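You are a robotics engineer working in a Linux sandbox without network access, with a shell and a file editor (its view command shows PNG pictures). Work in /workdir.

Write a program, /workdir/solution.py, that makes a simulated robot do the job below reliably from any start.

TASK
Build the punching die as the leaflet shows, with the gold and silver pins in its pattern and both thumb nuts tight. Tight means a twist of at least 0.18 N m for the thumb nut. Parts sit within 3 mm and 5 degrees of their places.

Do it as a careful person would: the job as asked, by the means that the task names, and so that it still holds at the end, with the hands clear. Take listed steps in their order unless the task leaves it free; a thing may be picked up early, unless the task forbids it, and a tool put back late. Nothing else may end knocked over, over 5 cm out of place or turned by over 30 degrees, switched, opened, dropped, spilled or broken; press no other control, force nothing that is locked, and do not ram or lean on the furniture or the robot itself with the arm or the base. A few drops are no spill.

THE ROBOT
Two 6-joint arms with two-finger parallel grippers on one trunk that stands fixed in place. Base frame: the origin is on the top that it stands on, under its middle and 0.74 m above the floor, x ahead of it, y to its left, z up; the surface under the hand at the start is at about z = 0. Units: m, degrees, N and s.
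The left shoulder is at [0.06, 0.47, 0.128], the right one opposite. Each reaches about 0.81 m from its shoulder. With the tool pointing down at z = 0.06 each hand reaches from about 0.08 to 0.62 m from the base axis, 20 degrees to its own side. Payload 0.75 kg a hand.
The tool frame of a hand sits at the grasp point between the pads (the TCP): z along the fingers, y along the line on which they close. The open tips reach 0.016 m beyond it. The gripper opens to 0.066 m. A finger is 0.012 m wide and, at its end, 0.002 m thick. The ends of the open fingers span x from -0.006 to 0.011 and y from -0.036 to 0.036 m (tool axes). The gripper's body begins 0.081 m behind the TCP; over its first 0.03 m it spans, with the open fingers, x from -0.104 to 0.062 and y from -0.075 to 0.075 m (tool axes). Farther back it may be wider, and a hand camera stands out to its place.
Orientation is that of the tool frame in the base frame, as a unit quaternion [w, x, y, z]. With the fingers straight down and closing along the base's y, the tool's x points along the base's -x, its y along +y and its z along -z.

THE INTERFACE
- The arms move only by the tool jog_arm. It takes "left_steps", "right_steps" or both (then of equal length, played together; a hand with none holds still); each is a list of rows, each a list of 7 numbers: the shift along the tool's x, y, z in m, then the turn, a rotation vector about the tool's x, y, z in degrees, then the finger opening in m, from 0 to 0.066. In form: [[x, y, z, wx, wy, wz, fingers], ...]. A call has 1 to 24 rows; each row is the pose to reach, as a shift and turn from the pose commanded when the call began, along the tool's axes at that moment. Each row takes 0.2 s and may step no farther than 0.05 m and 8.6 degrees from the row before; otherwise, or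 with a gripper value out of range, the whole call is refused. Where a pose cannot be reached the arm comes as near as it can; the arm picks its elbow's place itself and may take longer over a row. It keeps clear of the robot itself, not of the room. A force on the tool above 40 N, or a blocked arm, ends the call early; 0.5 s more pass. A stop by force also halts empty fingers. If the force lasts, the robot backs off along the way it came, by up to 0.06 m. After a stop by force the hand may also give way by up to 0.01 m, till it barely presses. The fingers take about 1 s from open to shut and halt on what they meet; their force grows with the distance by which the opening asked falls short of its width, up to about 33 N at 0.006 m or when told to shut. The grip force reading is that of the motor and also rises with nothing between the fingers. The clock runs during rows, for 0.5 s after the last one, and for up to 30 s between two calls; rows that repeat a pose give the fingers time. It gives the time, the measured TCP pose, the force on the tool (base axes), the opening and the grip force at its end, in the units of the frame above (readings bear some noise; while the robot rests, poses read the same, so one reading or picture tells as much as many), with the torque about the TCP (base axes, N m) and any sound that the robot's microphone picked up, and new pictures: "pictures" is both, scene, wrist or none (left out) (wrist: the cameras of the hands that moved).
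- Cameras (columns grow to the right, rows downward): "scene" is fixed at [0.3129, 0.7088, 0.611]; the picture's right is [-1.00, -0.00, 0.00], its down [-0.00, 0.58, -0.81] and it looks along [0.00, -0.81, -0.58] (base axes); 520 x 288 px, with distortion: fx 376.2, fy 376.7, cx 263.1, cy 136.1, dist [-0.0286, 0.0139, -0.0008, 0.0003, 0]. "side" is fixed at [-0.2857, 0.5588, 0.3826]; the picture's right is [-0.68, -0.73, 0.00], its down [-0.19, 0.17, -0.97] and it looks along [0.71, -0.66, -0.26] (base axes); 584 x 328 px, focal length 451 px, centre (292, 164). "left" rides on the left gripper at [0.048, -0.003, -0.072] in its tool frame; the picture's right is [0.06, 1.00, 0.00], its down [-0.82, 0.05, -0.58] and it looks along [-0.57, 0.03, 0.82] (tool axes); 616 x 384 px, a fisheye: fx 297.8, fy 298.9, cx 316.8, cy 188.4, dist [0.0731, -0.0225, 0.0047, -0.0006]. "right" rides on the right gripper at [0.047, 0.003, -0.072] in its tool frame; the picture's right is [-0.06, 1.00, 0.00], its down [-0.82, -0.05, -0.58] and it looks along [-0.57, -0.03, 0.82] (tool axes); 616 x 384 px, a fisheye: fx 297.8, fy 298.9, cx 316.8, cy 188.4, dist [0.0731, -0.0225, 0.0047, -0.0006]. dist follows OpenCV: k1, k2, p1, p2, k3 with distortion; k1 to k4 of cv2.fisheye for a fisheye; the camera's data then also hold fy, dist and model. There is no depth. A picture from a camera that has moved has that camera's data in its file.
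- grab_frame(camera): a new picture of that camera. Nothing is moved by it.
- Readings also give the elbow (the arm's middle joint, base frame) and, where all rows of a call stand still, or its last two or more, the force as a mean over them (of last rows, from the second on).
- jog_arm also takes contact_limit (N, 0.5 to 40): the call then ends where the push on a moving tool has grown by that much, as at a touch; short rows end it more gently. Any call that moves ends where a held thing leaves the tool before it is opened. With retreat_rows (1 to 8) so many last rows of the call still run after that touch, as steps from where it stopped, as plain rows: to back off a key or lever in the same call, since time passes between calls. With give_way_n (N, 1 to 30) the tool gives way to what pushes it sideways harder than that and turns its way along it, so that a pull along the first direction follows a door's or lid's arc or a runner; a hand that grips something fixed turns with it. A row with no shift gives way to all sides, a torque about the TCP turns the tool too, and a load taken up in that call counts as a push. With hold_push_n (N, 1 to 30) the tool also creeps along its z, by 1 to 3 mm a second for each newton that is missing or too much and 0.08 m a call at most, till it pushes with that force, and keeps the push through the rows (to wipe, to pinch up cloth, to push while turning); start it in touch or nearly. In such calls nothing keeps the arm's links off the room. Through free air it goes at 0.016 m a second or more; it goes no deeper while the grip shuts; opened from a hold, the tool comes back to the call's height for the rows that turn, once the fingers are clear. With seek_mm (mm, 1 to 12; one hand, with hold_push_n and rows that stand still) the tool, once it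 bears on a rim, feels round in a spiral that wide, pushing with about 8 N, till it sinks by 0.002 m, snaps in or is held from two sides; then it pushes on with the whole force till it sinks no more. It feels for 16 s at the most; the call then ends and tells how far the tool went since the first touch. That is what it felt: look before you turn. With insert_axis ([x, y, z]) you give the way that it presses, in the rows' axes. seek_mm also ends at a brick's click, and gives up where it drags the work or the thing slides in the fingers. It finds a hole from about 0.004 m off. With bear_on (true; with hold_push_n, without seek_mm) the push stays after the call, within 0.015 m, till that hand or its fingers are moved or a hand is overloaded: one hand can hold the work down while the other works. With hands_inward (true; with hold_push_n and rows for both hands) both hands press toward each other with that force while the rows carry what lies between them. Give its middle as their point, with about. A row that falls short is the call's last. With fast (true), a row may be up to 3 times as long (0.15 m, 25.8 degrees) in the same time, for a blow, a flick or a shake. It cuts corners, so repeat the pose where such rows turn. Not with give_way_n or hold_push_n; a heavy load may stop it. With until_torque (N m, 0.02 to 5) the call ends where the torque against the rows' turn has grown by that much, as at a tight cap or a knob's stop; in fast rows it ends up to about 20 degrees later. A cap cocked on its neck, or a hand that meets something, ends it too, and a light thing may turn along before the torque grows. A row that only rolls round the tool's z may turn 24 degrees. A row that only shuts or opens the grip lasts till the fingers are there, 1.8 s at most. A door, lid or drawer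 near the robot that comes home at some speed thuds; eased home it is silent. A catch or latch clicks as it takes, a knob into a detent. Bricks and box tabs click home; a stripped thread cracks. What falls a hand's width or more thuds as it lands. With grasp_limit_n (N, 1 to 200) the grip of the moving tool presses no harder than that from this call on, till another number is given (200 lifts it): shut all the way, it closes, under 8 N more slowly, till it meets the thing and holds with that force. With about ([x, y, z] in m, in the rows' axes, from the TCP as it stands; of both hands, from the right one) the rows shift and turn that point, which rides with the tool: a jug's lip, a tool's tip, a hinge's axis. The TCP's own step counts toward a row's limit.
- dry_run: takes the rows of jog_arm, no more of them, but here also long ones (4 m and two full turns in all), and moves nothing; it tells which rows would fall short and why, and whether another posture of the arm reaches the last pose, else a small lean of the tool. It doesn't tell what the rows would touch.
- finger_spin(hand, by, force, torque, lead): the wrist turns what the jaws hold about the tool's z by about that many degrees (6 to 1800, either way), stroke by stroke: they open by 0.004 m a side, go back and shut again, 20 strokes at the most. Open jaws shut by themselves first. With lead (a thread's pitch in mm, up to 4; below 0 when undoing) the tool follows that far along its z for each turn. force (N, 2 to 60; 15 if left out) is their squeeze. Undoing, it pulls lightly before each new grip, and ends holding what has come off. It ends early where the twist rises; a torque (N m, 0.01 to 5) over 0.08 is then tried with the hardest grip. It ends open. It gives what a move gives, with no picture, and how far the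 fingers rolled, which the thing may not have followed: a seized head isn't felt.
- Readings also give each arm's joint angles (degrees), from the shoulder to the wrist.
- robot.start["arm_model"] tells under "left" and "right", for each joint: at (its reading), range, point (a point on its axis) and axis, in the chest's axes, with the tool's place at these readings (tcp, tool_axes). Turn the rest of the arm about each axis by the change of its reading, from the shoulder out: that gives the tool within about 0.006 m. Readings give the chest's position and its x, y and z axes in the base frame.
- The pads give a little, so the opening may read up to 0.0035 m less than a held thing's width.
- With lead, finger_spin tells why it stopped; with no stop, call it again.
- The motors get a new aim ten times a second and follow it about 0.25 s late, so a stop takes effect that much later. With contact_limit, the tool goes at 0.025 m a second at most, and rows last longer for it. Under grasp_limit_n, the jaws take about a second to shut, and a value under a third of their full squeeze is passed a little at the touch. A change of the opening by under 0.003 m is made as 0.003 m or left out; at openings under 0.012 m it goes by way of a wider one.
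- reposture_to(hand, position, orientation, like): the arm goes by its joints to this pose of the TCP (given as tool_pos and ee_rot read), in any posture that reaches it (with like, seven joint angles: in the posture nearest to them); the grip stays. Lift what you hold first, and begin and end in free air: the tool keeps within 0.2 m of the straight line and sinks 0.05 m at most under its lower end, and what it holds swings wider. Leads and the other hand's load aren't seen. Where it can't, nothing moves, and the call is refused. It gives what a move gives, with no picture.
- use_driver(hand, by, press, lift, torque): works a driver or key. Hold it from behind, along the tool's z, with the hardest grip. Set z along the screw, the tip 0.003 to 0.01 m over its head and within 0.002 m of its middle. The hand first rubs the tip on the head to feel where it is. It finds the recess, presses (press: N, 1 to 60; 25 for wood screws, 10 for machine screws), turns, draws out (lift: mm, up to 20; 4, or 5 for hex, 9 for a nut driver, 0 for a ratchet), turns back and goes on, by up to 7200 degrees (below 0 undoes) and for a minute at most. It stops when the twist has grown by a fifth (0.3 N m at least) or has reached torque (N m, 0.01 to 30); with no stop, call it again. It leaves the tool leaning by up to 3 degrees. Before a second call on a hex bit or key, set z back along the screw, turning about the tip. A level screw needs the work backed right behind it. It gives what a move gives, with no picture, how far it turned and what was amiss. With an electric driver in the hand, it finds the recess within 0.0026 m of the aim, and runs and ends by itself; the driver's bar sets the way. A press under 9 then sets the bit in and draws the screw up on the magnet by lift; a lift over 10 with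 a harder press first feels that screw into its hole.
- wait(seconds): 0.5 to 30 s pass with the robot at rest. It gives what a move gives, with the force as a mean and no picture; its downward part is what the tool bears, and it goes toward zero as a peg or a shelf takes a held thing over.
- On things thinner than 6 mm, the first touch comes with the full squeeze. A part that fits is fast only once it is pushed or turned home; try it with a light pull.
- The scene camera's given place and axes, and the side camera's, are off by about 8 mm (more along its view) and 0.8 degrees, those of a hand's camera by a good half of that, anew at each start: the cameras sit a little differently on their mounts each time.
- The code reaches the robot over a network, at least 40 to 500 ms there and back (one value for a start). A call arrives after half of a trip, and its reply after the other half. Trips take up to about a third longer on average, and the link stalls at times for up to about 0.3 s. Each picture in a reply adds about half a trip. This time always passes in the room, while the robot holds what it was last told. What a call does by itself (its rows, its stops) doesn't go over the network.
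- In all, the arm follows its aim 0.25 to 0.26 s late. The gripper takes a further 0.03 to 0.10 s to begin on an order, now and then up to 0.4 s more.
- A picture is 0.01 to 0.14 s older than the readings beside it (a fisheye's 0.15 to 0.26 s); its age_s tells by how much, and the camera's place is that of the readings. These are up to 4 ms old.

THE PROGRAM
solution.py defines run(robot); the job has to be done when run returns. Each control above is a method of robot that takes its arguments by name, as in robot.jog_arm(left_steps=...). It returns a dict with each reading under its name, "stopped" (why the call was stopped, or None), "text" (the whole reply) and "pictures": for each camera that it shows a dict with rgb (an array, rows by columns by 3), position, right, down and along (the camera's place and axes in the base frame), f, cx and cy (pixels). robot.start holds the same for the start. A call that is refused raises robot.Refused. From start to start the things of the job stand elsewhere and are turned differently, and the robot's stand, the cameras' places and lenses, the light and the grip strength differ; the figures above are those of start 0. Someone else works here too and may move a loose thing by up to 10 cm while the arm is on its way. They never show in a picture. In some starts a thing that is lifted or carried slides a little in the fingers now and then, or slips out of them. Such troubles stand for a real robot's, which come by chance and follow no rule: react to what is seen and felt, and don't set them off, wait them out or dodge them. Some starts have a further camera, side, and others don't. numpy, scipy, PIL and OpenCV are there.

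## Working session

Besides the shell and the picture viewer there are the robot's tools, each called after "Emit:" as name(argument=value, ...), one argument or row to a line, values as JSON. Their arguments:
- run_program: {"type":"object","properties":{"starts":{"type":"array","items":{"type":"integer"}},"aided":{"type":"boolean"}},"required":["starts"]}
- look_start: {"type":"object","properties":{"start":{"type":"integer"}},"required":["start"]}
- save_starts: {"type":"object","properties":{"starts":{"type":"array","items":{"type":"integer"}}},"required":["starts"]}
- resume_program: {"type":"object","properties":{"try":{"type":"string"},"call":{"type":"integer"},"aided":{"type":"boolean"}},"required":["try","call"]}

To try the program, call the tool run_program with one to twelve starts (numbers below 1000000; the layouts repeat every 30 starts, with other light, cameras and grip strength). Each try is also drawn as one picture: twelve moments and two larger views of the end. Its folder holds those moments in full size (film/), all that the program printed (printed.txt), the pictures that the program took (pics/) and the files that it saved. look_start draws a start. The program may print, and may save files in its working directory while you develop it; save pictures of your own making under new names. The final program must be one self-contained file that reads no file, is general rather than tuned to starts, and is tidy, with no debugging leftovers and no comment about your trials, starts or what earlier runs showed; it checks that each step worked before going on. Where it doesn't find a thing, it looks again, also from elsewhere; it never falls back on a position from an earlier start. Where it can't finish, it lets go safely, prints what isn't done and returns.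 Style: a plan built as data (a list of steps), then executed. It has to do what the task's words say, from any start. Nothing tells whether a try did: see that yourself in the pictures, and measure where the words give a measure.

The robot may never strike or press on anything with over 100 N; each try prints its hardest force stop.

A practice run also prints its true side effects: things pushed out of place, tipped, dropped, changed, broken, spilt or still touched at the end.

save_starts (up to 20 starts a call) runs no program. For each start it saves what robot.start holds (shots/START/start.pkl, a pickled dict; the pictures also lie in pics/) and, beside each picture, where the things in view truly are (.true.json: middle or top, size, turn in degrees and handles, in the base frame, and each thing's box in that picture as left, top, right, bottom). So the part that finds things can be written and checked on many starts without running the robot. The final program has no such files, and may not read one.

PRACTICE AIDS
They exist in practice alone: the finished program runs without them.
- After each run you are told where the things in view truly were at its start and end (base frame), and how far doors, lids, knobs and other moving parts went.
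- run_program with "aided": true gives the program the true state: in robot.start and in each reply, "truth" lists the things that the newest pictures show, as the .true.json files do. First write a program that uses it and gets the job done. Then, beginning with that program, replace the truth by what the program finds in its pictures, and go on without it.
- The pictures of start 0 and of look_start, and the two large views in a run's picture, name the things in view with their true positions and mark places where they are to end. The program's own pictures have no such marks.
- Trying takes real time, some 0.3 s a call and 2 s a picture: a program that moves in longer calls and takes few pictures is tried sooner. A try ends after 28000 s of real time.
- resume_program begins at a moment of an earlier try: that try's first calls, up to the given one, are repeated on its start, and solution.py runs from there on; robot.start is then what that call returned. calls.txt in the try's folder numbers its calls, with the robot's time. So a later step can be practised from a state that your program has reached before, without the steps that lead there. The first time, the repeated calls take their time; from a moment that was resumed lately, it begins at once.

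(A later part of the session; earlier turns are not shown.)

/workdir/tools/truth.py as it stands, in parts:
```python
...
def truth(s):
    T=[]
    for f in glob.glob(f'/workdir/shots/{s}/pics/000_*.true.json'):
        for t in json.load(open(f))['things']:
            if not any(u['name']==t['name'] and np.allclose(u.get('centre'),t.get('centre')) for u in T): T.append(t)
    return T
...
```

View /workdir/v/a.png

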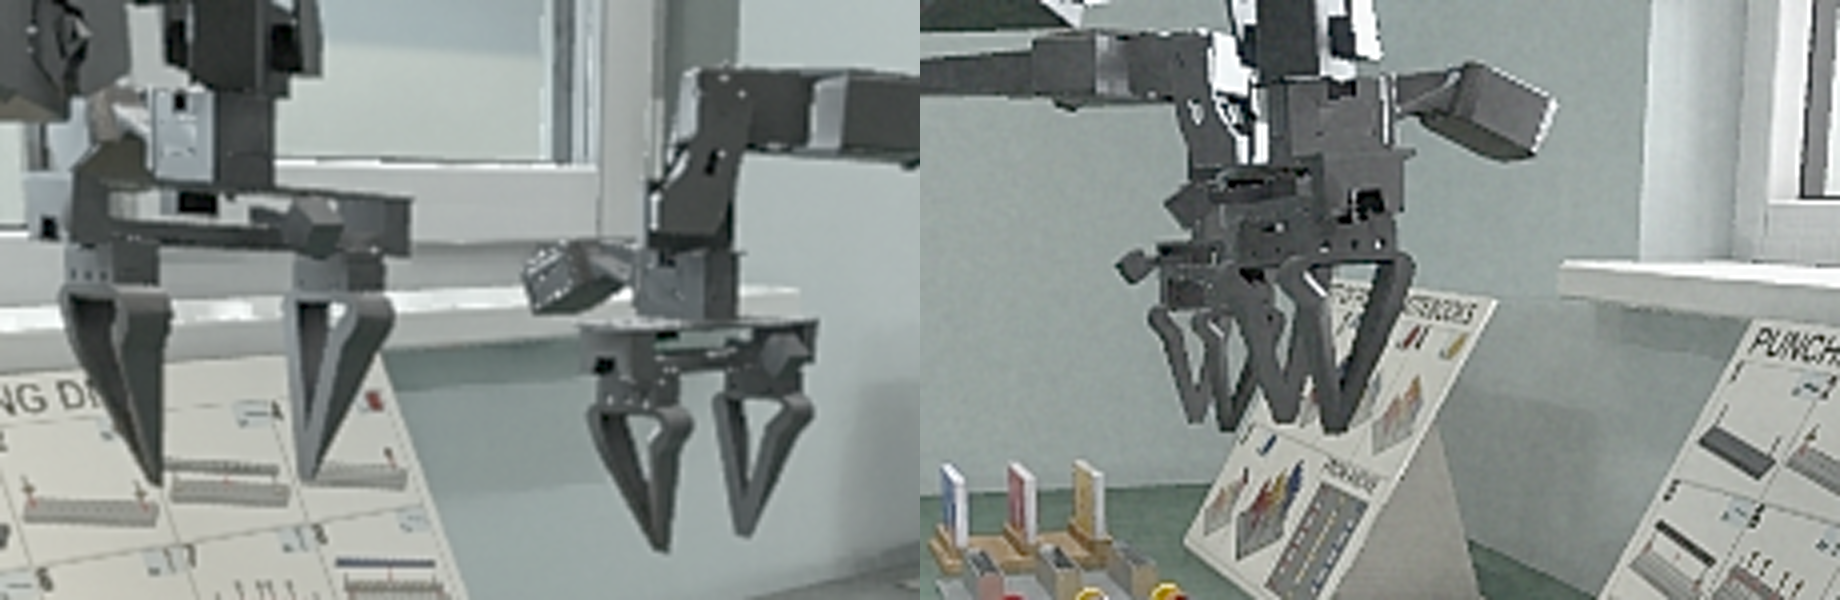

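```bash
cd /workdir; ls; ls dev runs
```

```text
dev
pics
runs
shots
solution.py
start0
tools
v
dev:
ba.py
ba10.pkl
base0.py
cal_finger.py
e1.py
e2.py
e3.py
e4.py
e5.py
fingers.pkl
kin.py
ld.py
mount.pkl
vis0.py
vis1.py
vis2.py

runs:
003_start7
004_start0
005_start0
006_start10
007_start10
008_start10
```

```bash
cd /workdir; cat dev/base0.py dev/kin.py dev/vis0.py dev/vis1.py dev/vis2.py dev/ld.py
```

```text
import numpy as np, cv2, pickle, time
from scipy.spatial.transform import Rotation as Rot
np.set_printoptions(precision=4,suppress=True,linewidth=200)
DOWN=np.diag([-1.,1,-1])
def rz(d): return Rot.from_euler('z',d,degrees=True).as_matrix()
def ry(d): return Rot.from_euler('y',d,degrees=True).as_matrix()
def rx(d): return Rot.from_euler('x',d,degrees=True).as_matrix()
def rv(R): return Rot.from_matrix(R).as_rotvec(degrees=True)
LOG=[]
class Arm:
    def __init__(s,robot,name):
        s.r=robot;s.n=name;s.take(robot.start);s.cp=s.p.copy();s.cR=s.R.copy();s.g=s.w
    def take(s,o):
        n=s.n;s.o=o
        s.p=np.array(o[n+'_tool_pos']);q=o[n+'_ee_rot'];s.R=Rot.from_quat([q[1],q[2],q[3],q[0]]).as_matrix()
        s.w=o[n+'_grip_width'];s.F=np.array(o[n+'_ft_force']);s.q=np.array(o[n+'_joint angles'])
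    def go(s,p=None,R=None,g=None,step=0.04,hold=0,pic='none',**kw):
        p=s.cp if p is None else np.array(p,float);R=s.cR if R is None else R
        if g is not None: s.g=g
        while True:
            d=s.cR.T@(p-s.cp);w=rv(s.cR.T@R)
            n=max(1,int(np.ceil(max(np.linalg.norm(d)/step,np.linalg.norm(w)/8))))
            m=min(n,24-hold)
            rows=[[*(d*k/n),*(w*k/n),s.g] for k in range(1,m+1)]
            rows+= [rows[-1]]*hold
            rows=[[float(x) for x in r] for r in rows]
            o=s.r.jog_arm(**{s.n+'_steps':rows},pictures=pic if m==n else 'none',**kw)
            s.cp=s.cp+s.cR@d*m/n;s.cR=s.cR@Rot.from_rotvec(w*m/n,degrees=True).as_matrix()
            s.take(o)
            LOG.append(dict(hand=s.n,cp=s.cp.copy(),cR=s.cR.copy(),o=o))
            if o['stopped']: print('STOP',o['stopped'])
            if m==n or o['stopped']: return o
    def show(s,tag=''):
        print(tag,s.n,'t',s.o['time_s'],'p',s.p,'err mm',(s.p-s.cp)*1000,'rot err',rv(s.R@s.cR.T).round(2),'F',s.F,'w',s.w,'q',s.q)
def dump(): pickle.dump(LOG,open('log.pkl','wb'))
UP,UPOFF,FORE,HAND=np.hypot(0.3,0.05955),np.degrees(np.arctan2(0.05955,0.3)),0.3,0.2
def fk(side,q):
    """q: 6 angles in own convention (yaw, shoulder, elbow, roll, pitch, roll)"""
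    S=np.array([0.06,0.47*side,0.128])
    A=rz(q[0]);el=S+A@ry(q[1]+UPOFF)@[0,0,UP]
    B=A@ry(q[1]+q[2]-90);w=el+B@[FORE,0,0]
    C=B@rx(q[3])@ry(q[4])@rx(q[5])
    R=C@np.array([[0,0,1],[0,1,0],[-1,0,0.]])
    return w+R[:,2]*HAND,R
def ik(side,p,R):
    S=np.array([0.06,0.47*side,0.128])
    w=p-R[:,2]*HAND-S
    q0=np.degrees(np.arctan2(w[1],w[0]));r=np.hypot(w[0],w[1]);D=np.hypot(r,w[2])
    if D>=UP+FORE: return None
    bend=np.degrees(np.arccos((D*D-UP*UP-FORE*FORE)/(2*UP*FORE)))
    up=np.degrees(np.arctan2(r,w[2])-np.arccos((D*D+UP*UP-FORE*FORE)/(2*UP*D)))
    q1=up-UPOFF;q2=up+bend-q1
    B=rz(q0)@ry(q1+q2-90)
    M=B.T@R@np.array([[0,0,1],[0,1,0],[-1,0,0.]]).T
    a,b,c=Rot.from_matrix(M).as_euler('XYX',degrees=True)
    return np.array([q0,q1,q2,a,b,c])
def pose(p=(0,0,0),R=None):
    T=np.eye(4);T[:3,3]=p
    if R is not None: T[:3,:3]=R
    return T
def flat(x,y,z,yaw): return pose((x,y,z),rz(yaw))
def inv(T): return pose(-T[:3,:3].T@T[:3,3],T[:3,:3].T)
def app(T,P): return np.asarray(P)@T[:3,:3].T+T[:3,3]
def twist(x): return pose(x[:3],cv2.Rodrigues(np.radians(np.asarray(x[3:6],float)))[0])
class View:
    def __init__(s,pic):
        s.rgb=pic['rgb'];s.pic=pic
        U,_,V=np.linalg.svd(np.array([pic['right'],pic['down'],pic['along']]).T)
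        s.T0=pose(pic['position'],U@V);s.T=s.T0.copy()
        s.f=np.array([pic['f'],pic.get('fy',pic['f'])]);s.c=np.array([pic['cx'],pic['cy']]);s.k=pic['dist']
        s.h,s.w=s.rgb.shape[:2]
        s.img=s.rgb.astype(np.float32)
    def proj(s,P):
        r=np.hypot(P[...,0],P[...,1])+1e-12;t=np.arctan2(r,P[...,2]);t2=t*t;k=s.k
        d=t*(1+t2*(k[0]+t2*(k[1]+t2*(k[2]+t2*k[3]))))
        return P[...,:2]*(d/r)[...,None]*s.f+s.c
    def ray(s,uv):
        x=(np.asarray(uv,float)-s.c)/s.f;d=np.hypot(x[...,0],x[...,1])+1e-12;t=d.copy();k=s.k
        for _ in range(8):
            t2=t*t;t=d/(1+t2*(k[0]+t2*(k[1]+t2*(k[2]+t2*k[3]))))
        return np.concatenate([x*(np.sin(t)/d)[...,None],np.cos(t)[...,None]],-1)
    def ground(s,uv,z,T=None):
        T=s.T if T is None else T
        d=s.ray(uv)@T[:3,:3].T
        return T[:3,3]+d*((z-T[2,3])/d[...,2])[...,None]
    def px(s,P): return s.proj(app(inv(s.T),P))
def loadpic(f):
    import json
    j=json.load(open(f[:-4]+'.json'));j['rgb']=cv2.imread(f)[...,::-1].copy();return View(j)
class Shape:
    """Outline model: boxes (x0,x1,y0,y1,z0,z1), upright cylinders (x,y,r,z0,z1), dark holes (x,y,r,z)."""
    def __init__(s,boxes=(),cyls=(),holes=(),step=0.004,counts=None):
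        s.boxes=np.array(boxes,float).reshape(-1,6);s.cyls=np.array(cyls,float).reshape(-1,5);s.holes=np.array(holes,float).reshape(-1,4)
        s.counts=[];it=iter(counts or ())
        def cnt(n):
            n=next(it) if counts else int(n);s.counts.append(n);return n
        P,D,A,B,K=[],[],[],[],[]
        def add(p,d,a,b,k):
            for L,v in ((P,p),(D,d),(A,a),(B,b)): L.append(np.broadcast_to(v,p.shape))
            K.append(np.full(len(p),k))
        E=np.eye(3)
        for b in s.boxes.reshape(-1,3,2):
            for i in range(3):
                j,k=(i+1)%3,(i+2)%3;n=cnt(max(2,(b[i,1]-b[i,0])/step))
                for u in (0,1):
                    for v in (0,1):
                        p=np.zeros((n,3));p[:,i]=b[i,0]+(b[i,1]-b[i,0])*(np.arange(n)+0.5)/n;p[:,j]=b[j,u];p[:,k]=b[k,v]
                        add(p,E[i],E[j]*(2*u-1),E[k]*(2*v-1),0)
        def circle(x,y,r,z):
            n=cnt(np.clip(r*3000,12,36));a=np.arange(n)*2*np.pi/n;o=np.stack([np.cos(a),np.sin(a),0*a],1)
            return o*r+[x,y,z],np.cross(E[2],o),o
        for x,y,r,z0,z1 in s.cyls:
            for z,up in ((z0,-1),(z1,1)):
                p,d,o=circle(x,y,r,z);add(p,d,o,E[2]*up,0)
        for x,y,r,z in s.holes:
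            p,d,o=circle(x,y,r,z);add(p,d,E[2],E[2],1)
        s.P,s.D,s.A,s.B,s.K=(np.concatenate(v) for v in (P,D,A,B,K))
        s.side=[]
        for c in s.cyls:
            n=cnt(max(2,(c[4]-c[3])/0.002));s.side+=[(*c[:3],c[3]+(c[4]-c[3])*(i+0.5)/n,g) for i in range(n) for g in (-1,1)]
        s.side=np.array(s.side).reshape(-1,5)
    def outline(s,eye):
        v=eye-s.P;ok=((v*s.A).sum(1)>0)|((v*s.B).sum(1)>0)
        c=s.side;e=eye[:2]-c[:,:2];a=np.arctan2(e[:,1],e[:,0])+c[:,4]*np.arccos(np.clip(c[:,2]/(np.hypot(*e.T)+1e-9),0,1))
        p=np.stack([c[:,0]+c[:,2]*np.cos(a),c[:,1]+c[:,2]*np.sin(a),c[:,3]],1)
        return np.vstack([s.P,p]),np.vstack([s.D,np.tile([0,0,1.],(len(p),1))]),np.r_[s.K,np.zeros(len(p),int)],np.r_[ok,np.ones(len(p),bool)]
    def hides(s,P,eye,m=0.0002):
        d=eye-P;d[np.abs(d)<1e-9]=1e-9;hit=np.zeros(len(P),bool)
        for b in s.boxes:
            t0=(b[0::2]+m-P)/d;t1=(b[1::2]-m-P)/d
            lo=np.minimum(t0,t1).max(1);hi=np.maximum(t0,t1).min(1);hit|=(hi>np.maximum(lo,0))&(lo<1)
        for x,y,r,z0,z1 in s.cyls:
            q=P[:,:2]-[x,y];a=(d[:,:2]**2).sum(1);b=(q*d[:,:2]).sum(1)/a;w=b*b-((q*q).sum(1)-(r-m)**2)/a
            h=np.sqrt(np.maximum(w,0));t0=(z0+m-P[:,2])/d[:,2];t1=(z1-m-P[:,2])/d[:,2]
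            lo=np.maximum(-b-h,np.minimum(t0,t1));hi=np.minimum(-b+h,np.maximum(t0,t1));hit|=(w>0)&(hi>np.maximum(lo,0))&(lo<1)
        # an edge that lies on a face of the same shape and inside it is no edge of its own
        return hit
def visible(view,bodies,k,mask):
    """bodies: list of (shape, T_cam_body)"""
    sh,T=bodies[k];P,D,K,ok=sh.outline(inv(T)[:3,3]);Pc=app(T,P);uv=view.proj(Pc)
    ok&=(uv[:,0]>3)&(uv[:,0]<view.w-4)&(uv[:,1]>3)&(uv[:,1]<view.h-4)&(Pc[:,2]>0.01)
    i=np.flatnonzero(ok)
    if mask is not None: i=i[mask[np.round(uv[i,1]).astype(int),np.round(uv[i,0]).astype(int)]==0]
    for s2,T2 in bodies:
        Ti=inv(T2);i=i[~s2.hides(app(Ti,Pc[i]),Ti[:3,3])]
    t=view.proj(app(T,P[i]+D[i]*1e-4))-uv[i];t/=np.linalg.norm(t,axis=1)[:,None]+1e-12
    return i,P[i],uv[i],np.stack([-t[:,1],t[:,0]],1),K[i]
def edges(view,uv,n,K,reach):
    """offset along n of the best edge near each sample, and its strength"""
    o=np.arange(-reach-1.5,reach+1.51,0.5);t=np.stack([n[:,1],-n[:,0]],1)
    pr=0
    for a in (-1,0,1):
        m=(uv[:,None]+n[:,None]*o[None,:,None]+t[:,None]*a*np.where(K,0.5,1.0)[:,None,None]).astype(np.float32)
        pr=pr+cv2.remap(view.img,m[...,0],m[...,1],cv2.INTER_CUBIC,borderMode=cv2.BORDER_REPLICATE)/3
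    g=(pr[:,4:]-pr[:,:-4]+pr[:,3:-1]-pr[:,1:-3])/3;o=o[2:-2]
    G=np.sqrt((g*g).mean(2));G=np.where(K[:,None]==1,g.mean(2),G)
    c=G[:,1:-1];pk=(c>=G[:,:-2])&(c>G[:,2:])&(c>1.5)
    sc=np.where(pk,np.sqrt(np.maximum(c,0))*np.exp(-0.5*(o[1:-1]/(0.6*reach))**2),0)
    j=sc.argmax(1);r=np.arange(len(j));a,b,d=G[r,j],G[r,j+1],G[r,j+2]
    return o[j+1]+0.25*(a-d)/np.minimum(a-2*b+d,-1e-6),np.where(sc[r,j]>0,b,0)
def darkmask(view):
    g=cv2.GaussianBlur(view.img.max(2),(0,0),1.5)
    m=np.zeros((view.h,view.w),np.uint8)
    return m
def draw(view,bodies,mask=None,scale=2,extra=None):
    im=cv2.resize(view.rgb[...,::-1],None,fx=scale,fy=scale,interpolation=cv2.INTER_CUBIC)
    for k in range(len(bodies)):
        i,P,uv,n,K=visible(view,bodies,k,mask)
        for u in uv: cv2.circle(im,tuple(np.round(((u+0.5)*scale-0.5)*16).astype(int).tolist()),12,(255,0,255),-1,cv2.LINE_AA,4)
    return im
def response(view,spread):
    """Edge strength by direction (8 planes) and dark spots (plane 8), smeared by spread pixels."""
    if not hasattr(view,'resp'):
        im=cv2.GaussianBlur(view.img,(0,0),0.8)
        gx=cv2.Sobel(im,-1,1,0,scale=1/8);gy=cv2.Sobel(im,-1,0,1,scale=1/8)
        xx,xy,yy=(gx*gx).mean(2),(gx*gy).mean(2),(gy*gy).mean(2);out=[]
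        for a in np.arange(8)*np.pi/8:
            c,s=np.cos(a),np.sin(a);al=np.maximum(c*c*xx+2*c*s*xy+s*s*yy,0)
            e=np.maximum(np.sqrt(al)-1.5*np.sqrt(np.maximum(xx+yy-al,0))-0.5,0);out.append((e/(e+3)).astype(np.float32))
        view.resp={0:np.array(out)}
    if spread not in view.resp:
        k=cv2.getStructuringElement(cv2.MORPH_ELLIPSE,(2*(spread//2)+1,)*2)
        view.resp[spread]=np.array([cv2.GaussianBlur(cv2.dilate(r,k),(0,0),0.6*spread) for r in view.resp[0]])
    return view.resp[spread]
def search(view,uv,n,J,w,spreads,count=2500,seed=0):
    """x (in prior sigmas) that lays the samples uv + J x on the picture's edges."""
    rng=np.random.default_rng(seed);m=J.shape[2];mu=np.zeros(m);L=np.eye(m)
    b=np.round(np.arctan2(n[:,1],n[:,0])/(np.pi/8)).astype(int)%8
    Ju,Jv=J[:,0].T.astype(np.float32),J[:,1].T.astype(np.float32);w=(w/w.sum()).astype(np.float32)
    for sp in spreads:
        R=np.pad(response(view,sp),((0,0),(1,1),(1,1)),constant_values=0.15)
        X=mu+rng.standard_normal((count,m))@L.T;X[0]=mu;Xf=X.astype(np.float32)
        u=np.clip(Xf@Ju+uv[:,0].astype(np.float32)+1.5,0,view.w+1).astype(np.int32);v=np.clip(Xf@Jv+uv[:,1].astype(np.float32)+1.5,0,view.h+1).astype(np.int32)
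        sc=R.ravel()[(b*R[0].size).astype(np.int32)+v*(view.w+2)+u]@w-0.002*(X*X).sum(1)
        top=np.argsort(-sc)[:count//40];mu=X[top[0]]*0.5+X[top[:8]].mean(0)*0.5
        d=X[top]-mu;L=np.linalg.cholesky(d.T@d/len(top)*1.2+0.03*L@L.T+1e-8*np.eye(m))
    return X[top[0]],sc[top[0]]
for _f in ('base0','kin','vis0','vis1','vis2'): exec(open(f'/workdir/dev/{_f}.py').read())
import sys;sys.path.insert(0,'/workdir/tools')
from mont import mont
from scipy.optimize import least_squares
def toolpose(o,h):
    q=o[h+'_ee_rot'];return pose(o[h+'_tool_pos'],Rot.from_quat([*q[1:],q[0]]).as_matrix())
```

```bash
cd /workdir; cat dev/cal_finger.py dev/ba.py; cat tools/truth.py tools/mont.py tools/plot.py
```

```text
exec(open('dev/ld.py').read())
M=pickle.load(open('dev/mount.pkl','rb'))
g0=np.array([0.0044,0.0,0.0,0.020,0.0195,-0.020,0.004,0.0018])  # half width, ya, yc, xb,yb, xd,yd, tip thickness
def lines(g,w):
    P=[];D=[]
    for sd in (-1,1):
        A=np.array([g[0],g[1],0.016]);C=np.array([-g[0],g[2],0.016]);A2=A+[0,g[7],0];B=np.array([g[3],g[4],-0.042]);E=np.array([g[5],g[6],-0.04])
        for a,b,f in ((A2,B,np.linspace(0.03,0.75,24)),(A,C,np.linspace(0.15,0.85,12)),(C,E,np.linspace(0.06,0.75,24))):
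            P.append((a+(b-a)*f[:,None]+[0,w/2,0])*[1,sd,1]);D.append(np.tile((b-a)*[1,sd,1],(len(f),1)))
    return np.vstack(P),np.vstack(D)
cams=[]
for s in range(30):
    o=pickle.load(open(f'shots/{s}/start.pkl','rb'))
    for h in ('left','right'): cams.append(dict(s=s,h=h,v=[(View(o['pictures'][h]),o[h+'_grip_width'])],x=np.zeros(6)))
c=[c for c in cams if c['s']==10 and c['h']=='right'][0]
for n,w in (('052',.0659),('053',.0449),('055',.03),('056',.0199),('058',.012)): c['v'].append((loadpic(f'runs/006_start10/pics/{n}_right.png'),w))
SG=np.array([.004,.004,.006,.45,.45,.45])
def uvs(c,v,w,g,x):
    P,D=lines(g,w);T=inv(M[c['h']]@twist(x*SG));uv=v.proj(app(T,P));t=v.proj(app(T,P+D*1e-3))-uv;t/=np.linalg.norm(t,axis=1)[:,None]
    return uv,np.stack([-t[:,1],t[:,0]],1)
g=g0.copy()
for c in cams:
    v,w=c['v'][0]
    for rep,sc in enumerate((1.2,0.3)):
        uv,n=uvs(c,v,w,g,c['x']);J=np.stack([(uvs(c,v,w,g,c['x']+e*1e-3)[0]-uv)*1e3*sc for e in np.eye(6)[:3]],2)
        x,q=search(v,uv,n,J,np.ones(len(uv)),(8,4,4,2,2));c['x'][:3]+=x*sc
from scipy.sparse import lil_matrix
for reach in (8,5,3,2,2):
    obs=[]
    for k,c in enumerate(cams):
        for v,w in c['v']:
            uv,n=uvs(c,v,w,g,c['x']);d,st=edges(v,uv,n,np.zeros(len(uv),int),reach);ok=(st>3)&(uv[:,0]>3)&(uv[:,0]<612)&(uv[:,1]<380)
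            obs.append((k,v,w,ok,uv+n*d[:,None],n))
    def f(z):
        g=z[:8]*1e-3;X=z[8:].reshape(-1,6)
        return np.concatenate([((uvs(cams[k],v,w,g,X[k])[0]-u)*n).sum(1)[ok]/0.5 for k,v,w,ok,u,n in obs]+[X.ravel()*np.tile([.3,.3,.3,1,1,1],len(X))])
    z=np.r_[g*1e3,np.concatenate([c['x'] for c in cams])];S=lil_matrix((len(f(z)),len(z)));r=0
    for k,v,w,ok,u,n in obs: S[r:r+ok.sum(),:8]=1;S[r:r+ok.sum(),8+6*k:14+6*k]=1;r+=ok.sum()
    for i in range(len(z)-8): S[r+i,8+i]=1
    for it in range(3):
        r0=f(z);J=np.zeros((len(r0),len(z)));Sd=S.toarray()
        for i in range(8): e=z.copy();e[i]+=1e-3;J[:,i]=(f(e)-r0)*1e3
        for i in range(6): e=z.copy();e[8+i::6]+=1e-3;J[:,8+i::6]=((f(e)-r0)*1e3)[:,None]*Sd[:,8+i::6]
        W=1/(1+(r0/(reach/2))**2);W[r:]=1
        z=z-np.linalg.solve(J.T@(J*W[:,None]),J.T@(W*r0))
    g=z[:8]*1e-3
    for k,c in enumerate(cams): c['x']=z[8+6*k:14+6*k]
    print(reach,g*1e3,np.median(np.abs(f(z)[:r]))*.5)
X=np.array([c['x']*SG for c in cams])*[1e3,1e3,1e3,1,1,1]
for h in (0,1): print(X[h::2].mean(0),X[h::2].std(0),np.abs(X[h::2]).max(0))
print('start10',X[20],X[21])
for k,v,w,ok,u,n in obs:
    e=((uvs(cams[k],v,w,g,cams[k]['x'])[0]-u)*n).sum(1)
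    if (np.abs(e[ok])<0.7).sum()<90 or k==21: print(cams[k]['s'],cams[k]['h'],w,(np.abs(e[ok])<0.7).sum(),np.median(np.abs(e[ok])).round(2))
pickle.dump((g,{(c['s'],c['h']):M[c['h']]@twist(c['x']*SG) for c in cams}),open('dev/fingers.pkl','wb'))
exec(open('dev/ld.py').read())
from truth import truth
gF,MT=pickle.load(open('dev/fingers.pkl','rb'))
def fmask(v,Mc,w):
    m=np.zeros((v.h,v.w),np.uint8)
    F=np.array([[-.0288,.0062,-.05],[-.00487,0,.016],[.00487,0,.016],[.00487,.0022,.016],[.0155,.0245,-.037]])
    P=np.concatenate([np.linspace(a,b,8) for a,b in zip(F,F[1:])])+[0,w/2,0]
    for sd in (-1,1):
        uv=v.proj(app(inv(Mc),P*[1,sd,1]));e=uv[-1]
        uv=np.vstack([uv,[e[0]+sd*900,e[1]-40],[e[0]+sd*900,900],[uv[0,0],900]])
        cv2.fillPoly(m,[np.round(uv).astype(np.int32)],1)
    return cv2.dilate(m,np.ones((7,7),np.uint8))
G=dict(dL=280,dW=70,dH=18,post=120,pr=4,pz=90,pitch=25,dh=3,gh=3,gH=4.4,ch=3,cH=4.4,bH=4.4,gW=30,cW=26,bW=24,
 rL=290,rW=26,rH=30,fL=296,fW=40,fH=5,hr=6.5,hh=10,sr=2.5,tL=160,tW=100,tH=10,sR=12,sr2=4.6,bR=10,br=4.4,nR=13.7,nr=4,tx=0.,sz=23,bz=30,nz=24,lz=57)
def shapes(G,counts=None):
    g={k:v*1e-3 for k,v in G.items()};g=type('g',(),g);H=(np.arange(8)-3.5)*g.pitch
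    def box(l,w,z0,z1): return (-l/2,l/2,-w/2,w/2,z0,z1)
    def bar(w,h,r,R): return dict(boxes=[box(.274,w,0,h)],holes=[(x,0,r,h) for x in H if r]+[(x,0,R,h) for x in (-g.post,g.post)])
    tops=[g.lz-.004*(c=='S') for c in 'SSLLSLLS']
    S=dict(die=dict(boxes=[box(g.dL,g.dW,0,g.dH)],cyls=[(x,0,g.pr,g.dH,g.pz) for x in (-g.post,g.post)],holes=[(x,0,g.dh,g.dH) for x in H]),
      guide=bar(g.gW,.014,g.gh,g.gH),carrier=bar(g.cW,.008,g.ch,g.cH),press=bar(g.bW,.008,0,g.bH),
      rack=dict(boxes=[box(g.rL,g.rW,g.fH,g.rH),box(g.fL,g.fW,0,g.fH)],cyls=[c for i,t in enumerate(tops) for c in (((i-3.5)*.036,0,g.hr,t-g.hh,t),((i-3.5)*.036,0,g.sr,g.rH,t-g.hh))]),
      tray=dict(boxes=[(g.tx-g.tL/2,g.tx+g.tL/2,-g.tW/2,g.tW/2,0,g.tH)],cyls=[c for y in (-.03,.03) for c in ((-.06,y,g.sR,g.sz-.005,g.sz),(0,y,g.bR,g.tH,g.bz),(.06,y,g.nR,g.tH,g.nz))],holes=[c for y in (-.03,.03) for c in ((0,y,g.br,g.bz),(.06,y,g.nr,g.nz))]))
    return {k:Shape(**a,counts=counts and counts[k]) for k,a in S.items()}
def objposes(s):
    T=truth(s);g=lambda n:[t for t in T if t['name']==n];O={}
    for k,n in (('guide','guide bar'),('carrier','pin carrier'),('press','pressure bar')): O[k]=flat(*g(n)[0]['centre'][:2],.012,g(n)[0]['yaw'])
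    p=np.array(sorted([t['centre'][:2] for t in T if 'punch' in t['name']],key=lambda c:c[1]));d=np.polyfit(np.arange(8),p,1)[0]
    O['rack']=flat(*p.mean(0),0,np.degrees(np.arctan2(d[1],d[0])))
    p=np.array([t['centre'][:2] for t in g('urethane buffer')]);O['tray']=flat(*p.mean(0),0,g('brass spacer')[0]['yaw']+90)
    return O
def toolcam(x): return twist(x)
def locate(v,S,O,names,sig,mask,T):
    for sc,sp in ((1,(12,8,8,4,4)),(.25,(4,4,2,2))):
        B=[(S[k],inv(v.T)@O[k]) for k in O];U=[];N=[];Pc=[]
        for k,nm in enumerate(O):
            if nm not in names: continue
            i,P,uv,n,K=visible(v,B,k,mask);U.append(uv);N.append(n);Pc.append(app(B[k][1],P))
        U,N,Pc=map(np.vstack,(U,N,Pc));st=max(1,len(U)//500);U,N,Pc=U[::st],N[::st],Pc[::st]
        piv=pose([0,0,.15])
        J=np.stack([(v.proj(app(piv@inv(twist(e*sig*1e-2))@inv(piv),Pc))-U)*100*sc for e in np.eye(6)],2)
        x,q=search(v,U,N,J,np.ones(len(U)),sp,4000);v.T=v.T@piv@twist(x*sig*sc)@inv(piv)
    return q
def bundle(views,S,O,G,free,freeobj,reaches):
    cnt={k:s.counts for k,s in S.items()};names=list(O)
    for reach in reaches:
        S=shapes(G,cnt);Sd={k:shapes({**G,k:G[k]+.01},cnt) for k in free}
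        nG=len(free);nO=3*len(freeobj);nz=nG+nO+6*len(views);H=np.zeros((nz,nz));b=np.zeros(nz);res=[]
        for a,v in enumerate(views):
            B=[(S[k],inv(v.T)@O[k]) for k in names];v.n=0
            for k,nm in enumerate(names):
                if nm in getattr(v,'skip',()): continue
                i,P,uv,n,K=visible(v,B,k,v.mask)
                if len(i)<3: continue
                d,st=edges(v,uv,n,K,reach);T=B[k][1];J=np.zeros((len(i),nz));eye=inv(T)[:3,3]
                dn=lambda Pc:((v.proj(Pc)-uv)*n).sum(1)
                for j,gk in enumerate(free): J[:,j]=dn(app(T,Sd[gk][nm].outline(eye)[0][i]))*100
                if nm in freeobj:
                    for j,e in enumerate((0,1,5)): J[:,nG+3*freeobj.index(nm)+j]=dn(app(T@twist(np.eye(6)[e]*(1e-5 if e<3 else 1e-2)),P))*100
                for j in range(6): J[:,nG+nO+6*a+j]=dn(app(inv(twist(np.eye(6)[j]*(1e-5 if j<3 else 1e-2)))@T,P))*100
                w=(st>3)*np.minimum(st/15,1)/(1+(d/(reach/4))**2)**2
                H+=J.T@(J*w[:,None]);b+=J.T@(w*d);res+=list(d[st>3]);v.n+=((st>3)&(np.abs(d)<1)).sum()
        H+=np.eye(nz)*.05;x=np.linalg.solve(H,b)*1.3
        for j,gk in enumerate(free): G[gk]+=x[j]
        for j,nm in enumerate(freeobj): y=x[nG+3*j:][:3];O[nm]=O[nm]@flat(y[0]*1e-3,y[1]*1e-3,0,y[2])
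        for a,v in enumerate(views): y=x[nG+nO+6*a:][:6];v.T=v.T@twist(np.r_[y[:3]*1e-3,y[3:]])
    print('median res',np.median(np.abs(res)),np.mean(np.abs(res)<1))
    return shapes(G,cnt)
import json,glob,pickle,numpy as np
def truth(s):
    T=[]
    for f in glob.glob(f'/workdir/shots/{s}/pics/000_*.true.json'):
        for t in json.load(open(f))['things']:
            if not any(u['name']==t['name'] and np.allclose(u.get('centre'),t.get('centre')) for u in T): T.append(t)
    return T
if __name__=='__main__':
    names=set();keys=set()
    for s in range(30):
        T=truth(s)
        d=pickle.load(open(f'shots/{s}/start.pkl','rb'))
        for t in T: names.add(t['name']);keys|=set(t)
        pins=sorted([t for t in T if 'pin' in t['name'] and 'punch' in t['name']],key=lambda t:-t['centre'][1])
        g=lambda n:[(t['centre'],t['yaw']) for t in T if t['name']==n]
        print(s,''.join(t['name'][0].upper() for t in pins),pins[0]['centre'][:2],pins[-1]['centre'][:2],pins[0]['yaw'],'G',g('guide bar'),'C',g('pin carrier'),'P',g('pressure bar'))
        print('     sp',g('brass spacer'),'nut',g('thumb nut'), list(d['pictures']), d['pictures']['left']['rgb'].shape,d['pictures']['left']['f'],d['pictures']['left'].get('model'))
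    print(names,keys)
import sys,cv2,numpy as np
def mont(files,out,cols,scale=1.0,label=True):
    ims=[]
    for f in files:
        im=cv2.imread(f) if isinstance(f,str) else f
        if im is None: im=np.zeros((100,100,3),np.uint8)
        if scale!=1: im=cv2.resize(im,None,fx=scale,fy=scale,interpolation=cv2.INTER_CUBIC if scale>1 else cv2.INTER_AREA)
        im=im.copy()
        if label and isinstance(f,str): cv2.putText(im,f[-34:],(3,12),0,0.42,(0,255,255),1)
        ims.append(im)
    h=max(i.shape[0] for i in ims);w=max(i.shape[1] for i in ims)
    rows=(len(ims)+cols-1)//cols
    o=np.zeros((rows*h,cols*w,3),np.uint8)
    for k,i in enumerate(ims): o[k//cols*h:k//cols*h+i.shape[0],k%cols*w:k%cols*w+i.shape[1]]=i
    cv2.imwrite(out,o)
if __name__=='__main__':
    mont(sys.argv[4:],sys.argv[1],int(sys.argv[2]),float(sys.argv[3]))
import cv2,numpy as np
COL=[(0,0,220),(0,150,0),(220,0,0),(0,150,200),(180,0,180),(150,150,0),(0,0,0)]
def plot(series,title='',w=620,h=260,x=None,lines=True):
    im=np.full((h,w,3),255,np.uint8);A=np.concatenate([np.ravel(s) for s in series]);lo,hi=np.nanmin(A),np.nanmax(A);hi+=1e-9
    Y=lambda y:int(h-15-(y-lo)/(hi-lo)*(h-35))
    st=10**np.floor(np.log10((hi-lo)/2));st*=2 if (hi-lo)/st>10 else 1
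    for y in np.arange(np.ceil(lo/st)*st,hi,st): cv2.line(im,(40,Y(y)),(w,Y(y)),(220,220,220));cv2.putText(im,'%.4g'%round(y,6),(0,Y(y)+4),0,.38,(0,0,0))
    for k,s in enumerate(series):
        xs=np.arange(len(s)) if x is None else np.asarray(x[k] if isinstance(x,list) else x);al=xs if not isinstance(x,list) else np.concatenate(x)
        pts=[(int(45+(a-al.min())/(np.ptp(al)+1e-9)*(w-55)),Y(b)) for a,b in zip(xs,s) if np.isfinite(b)]
        for p in pts: cv2.circle(im,p,2,COL[k%7],-1)
        if lines: cv2.polylines(im,[np.array(pts)],False,COL[k%7],1,cv2.LINE_AA)
    if x is not None: title+=' x %.3g..%.3g'%(al.min(),al.max())
    cv2.putText(im,title,(45,13),0,.45,(0,0,0));return im
```

```bash
cd /workdir; ls runs/006_start10/pics | wc -l; ls runs/006_start10/pics | head -150 | grep png | tr '\n' ' '; cat dev/e3.py | head -60; cat dev/e5.py; python3 - <<'E'
import sys;sys.path.insert(0,'tools')
from truth import truth
for t in truth(10): print(t)
E
```

```text
62
000_left.png 000_right.png 000_scene.png 000_side.png 005_left.png 007_left.png 008_left.png 009_left.png 010_left.png 012_left.png 013_left.png 016_left.png 017_left.png 021_right.png 023_right.png 026_right.png 028_right.png 031_right.png 034_right.png 036_right.png 039_right.png 042_right.png 044_right.png 047_right.png 049_right.png 052_right.png 053_right.png 055_right.png 056_right.png 058_right.png 059_right.png def quat(R):
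    q=Rot.from_matrix(R).as_quat();return [float(q[3]),*map(float,q[:3])]
def run(robot):
    L=Arm(robot,'left');R=Arm(robot,'right')
    f=open('out.txt','w')
    print(robot.dry_run(left_steps=[[0.0,0,0.1,0,0,0,0.066]]),file=f)
    print(robot.dry_run(left_steps=[[-0.5,0,0.1,0,0,0,0.066]]),file=f)
    for A,p in((L,[0.25,0.25,0.2]),(R,[0.25,-0.15,0.2])):
        o=robot.reposture_to(hand=A.n,position=p,orientation=quat(DOWN));print(o['text'],file=f)
        A.cp=np.array(p);A.cR=DOWN.copy();A.take(o)
    # tray
    for p,a in (([0.30,0.21,0.12],0),([0.27,0.2,0.06],0),([0.33,0.2,0.06],0),([0.39,0.2,0.06],0),([0.33,0.2,0.07],-90),([0.33,0.24,0.07],-45)):
        L.go(p,rz(a)@DOWN,pic='wrist',hold=1)
    L.go([0.33,0.2,0.06],ry(-25)@DOWN,pic='wrist',hold=1)
    L.go([0.3,0.25,0.2],DOWN)
    L.go([0.42,0.1,0.09],DOWN,pic='wrist',hold=1)
    L.go([0.3,0.1,0.12],DOWN,pic='wrist',hold=1)
    L.go([0.3,0.3,0.2],DOWN)
    for p,a in (([0.3,-0.03,0.2],0),([0.3,-0.03,0.13],0),([0.3,-0.13,0.12],0),([0.33,-0.13,0.12],0),([0.3,-0.13,0.12],90),([0.3,-0.08,0.12],60),([0.26,-0.3,0.2],0),([0.26,-0.3,0.2],90),([0.27,-0.28,0.08],90),([0.2,-0.28,0.06],0),([0.37,-0.28,0.06],0),([0.41,-0.13,0.09],0)):
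        R.go([p[0],p[1],max(p[2],R.cp[2])],rz(a)@DOWN) if p[2]<R.cp[2] else R.go([*R.cp[:2],p[2]+0.02])
        R.go(p,rz(a)@DOWN,pic='wrist',hold=1)
    R.go([0.3,-0.2,0.2],DOWN)
    for g in (0.066,0.045,0.03,0.02,0.012,0.0):
        R.go(g=g,hold=6,pic='wrist')
    dump()
def quat(R):
    q=Rot.from_matrix(R).as_quat();return [float(q[3]),*map(float,q[:3])]
def run(robot):
    rng=np.random.default_rng(1);SD=dict(left=1,right=-1);C={};Q0={};log=[]
    for h,p in(('left',[0.3,0.14,0.17]),('right',[0.3,-0.08,0.17])):
        o=robot.reposture_to(hand=h,position=p,orientation=quat(DOWN));C[h]=(np.array(p),DOWN.copy());Q0[h]=ik(SD[h],np.array(p),DOWN)
    def play(Q,tag):
        kw={}
        for h in Q:
            cp,cR=C[h];rows=[]
            for q in Q[h]:
                p,R=fk(SD[h],q);rows.append([*map(float,cR.T@(p-cp)),*map(float,rv(cR.T@R)),0.066])
            kw[h+'_steps']=rows;C[h]=(p,R)
        o=robot.jog_arm(**kw);o.pop('pictures');log.append((tag,Q,o))
    q={h:Q0[h].copy() for h in SD}
    amp=np.array([1,2.2,1.5,1.2,1.2,1.2])*np.array([.6,.8,.8,1,1,1])
    for k in range(70):
        Q={}
        for h in SD:
            t=Q0[h]+rng.uniform(-1,1,6)*amp*[1,1.0,1,1,1,1]
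            t[1]=Q0[h][1]+np.clip(q[h][1]-Q0[h][1]+rng.uniform(-2.2,2.2),-2.5,2.)
            Q[h]=[(q[h]+t)/2,t] if k>=35 else [t];q[h]=t
            if np.linalg.norm(fk(SD[h],t)[0]-C[h][0])>0.045: Q[h]=None
        if any(v is None for v in Q.values()):
            Q={h:[(ik(SD[h],*C[h])+q[h])/2,q[h]] for h in SD}
        play(Q,'step')
    # repeatability: run-up then approach
    for n in (1,3,8):
        for k in range(10):
            Q={};D={}
            for h in SD:
                D[h]=Q0[h]+rng.uniform(-.3,.3,6);a=ik(SD[h],*C[h]);b=D[h]+np.array([-.8,-3.2,-3,-1.5,3,-1.5])*[1,1,1,1,1,1];Q[h]=[a+(b-a)*f for f in (.34,.67,1,1,1)]+[b+(D[h]-b)*(i+1)/n for i in range(n)] if n>1 else [a+(b-a)*f for f in (.34,.67,1,1,1)]+[b+(D[h]-b)*f for f in (.5,1)]
            play(Q,f'rep{n}')
            play({h:[D[h]] for h in SD},f'rest{n}')
    pickle.dump(log,open('log.pkl','wb'))
{'name': 'guide bar', 'centre': [0.268, -0.259, 0.019], 'size': [0.274, 0.03, 0.014], 'yaw': -6.0, 'tilt': 0, 'foot_top_z': [0.012, 0.026], 'box': [295, 205, 385, 249]}
{'name': 'pin carrier', 'centre': [0.257, -0.366, 0.016], 'size': [0.274, 0.026, 0.008], 'yaw': -6.0, 'tilt': 0, 'foot_top_z': [0.012, 0.02], 'box': [328, 223, 418, 266]}
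{'name': 'pressure bar', 'centre': [0.263, -0.314, 0.016], 'size': [0.274, 0.024, 0.008], 'yaw': -6.0, 'tilt': 0, 'foot_top_z': [0.012, 0.02], 'box': [312, 216, 401, 259]}
{'name': 'long punch pin', 'centre': [0.453, 0.07, 0.032], 'size': [0.013, 0.013, 0.051], 'yaw': -105.0, 'tilt': 0, 'foot_top_z': [0.006, 0.057]}
{'name': 'short punch pin', 'centre': [0.462, 0.105, 0.03], 'size': [0.013, 0.013, 0.047], 'yaw': -105.0, 'tilt': 0, 'foot_top_z': [0.006, 0.053]}
{'name': 'long punch pin', 'centre': [0.444, 0.035, 0.032], 'size': [0.013, 0.013, 0.051], 'yaw': -105.0, 'tilt': 0, 'foot_top_z': [0.006, 0.057]}
{'name': 'short punch pin', 'centre': [0.435, 0.0, 0.03], 'size': [0.013, 0.013, 0.047], 'yaw': -105.0, 'tilt': 0, 'foot_top_z': [0.006, 0.053]}
{'name': 'short punch pin', 'centre': [0.407, -0.104, 0.03], 'size': [0.013, 0.013, 0.047], 'yaw': -105.0, 'tilt': 0, 'foot_top_z': [0.006, 0.053]}
{'name': 'long punch pin', 'centre': [0.425, -0.035, 0.032], 'size': [0.013, 0.013, 0.051], 'yaw': -105.0, 'tilt': 0, 'foot_top_z': [0.006, 0.057]}
{'name': 'short punch pin', 'centre': [0.398, -0.139, 0.03], 'size': [0.013, 0.013, 0.047], 'yaw': -105.0, 'tilt': 0, 'foot_top_z': [0.006, 0.053], 'box': [337, 183, 342, 192]}
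{'name': 'long punch pin', 'centre': [0.416, -0.069, 0.032], 'size': [0.013, 0.013, 0.051], 'yaw': -105.0, 'tilt': 0, 'foot_top_z': [0.006, 0.057], 'box': [323, 173, 328, 183]}
{'name': 'brass spacer', 'centre': [0.281, 0.241, 0.021], 'size': [0.025, 0.024, 0.005], 'yaw': -90.0, 'tilt': 0, 'foot_top_z': [0.018, 0.023]}
{'name': 'urethane buffer', 'centre': [0.341, 0.241, 0.02], 'size': [0.021, 0.02, 0.02], 'yaw': -90.0, 'tilt': 0, 'foot_top_z': [0.01, 0.03], 'box': [236, 161, 243, 169]}
{'name': 'brass spacer', 'centre': [0.281, 0.181, 0.021], 'size': [0.025, 0.024, 0.005], 'yaw': -90.0, 'tilt': 0, 'foot_top_z': [0.018, 0.023], 'box': [232, 172, 240, 177]}
{'name': 'urethane buffer', 'centre': [0.341, 0.181, 0.02], 'size': [0.021, 0.02, 0.02], 'yaw': -90.0, 'tilt': 0, 'foot_top_z': [0.01, 0.03], 'box': [248, 166, 254, 174]}
{'name': 'thumb nut', 'centre': [0.401, 0.241, 0.017], 'size': [0.028, 0.028, 0.014], 'yaw': 90.0, 'tilt': 0, 'foot_top_z': [0.01, 0.024], 'box': [249, 158, 256, 164]}
```

```bash
cd /workdir; python3 tools/mont.py v/m1.png 3 0.85 shots/10/pics/000_left.png shots/10/pics/000_right.png shots/10/pics/000_scene.png shots/3/pics/000_left.png shots/3/pics/000_right.png shots/3/pics/000_scene.png shots/17/pics/000_left.png shots/17/pics/000_right.png shots/17/pics/000_scene.png
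```

```text
(no output)
```

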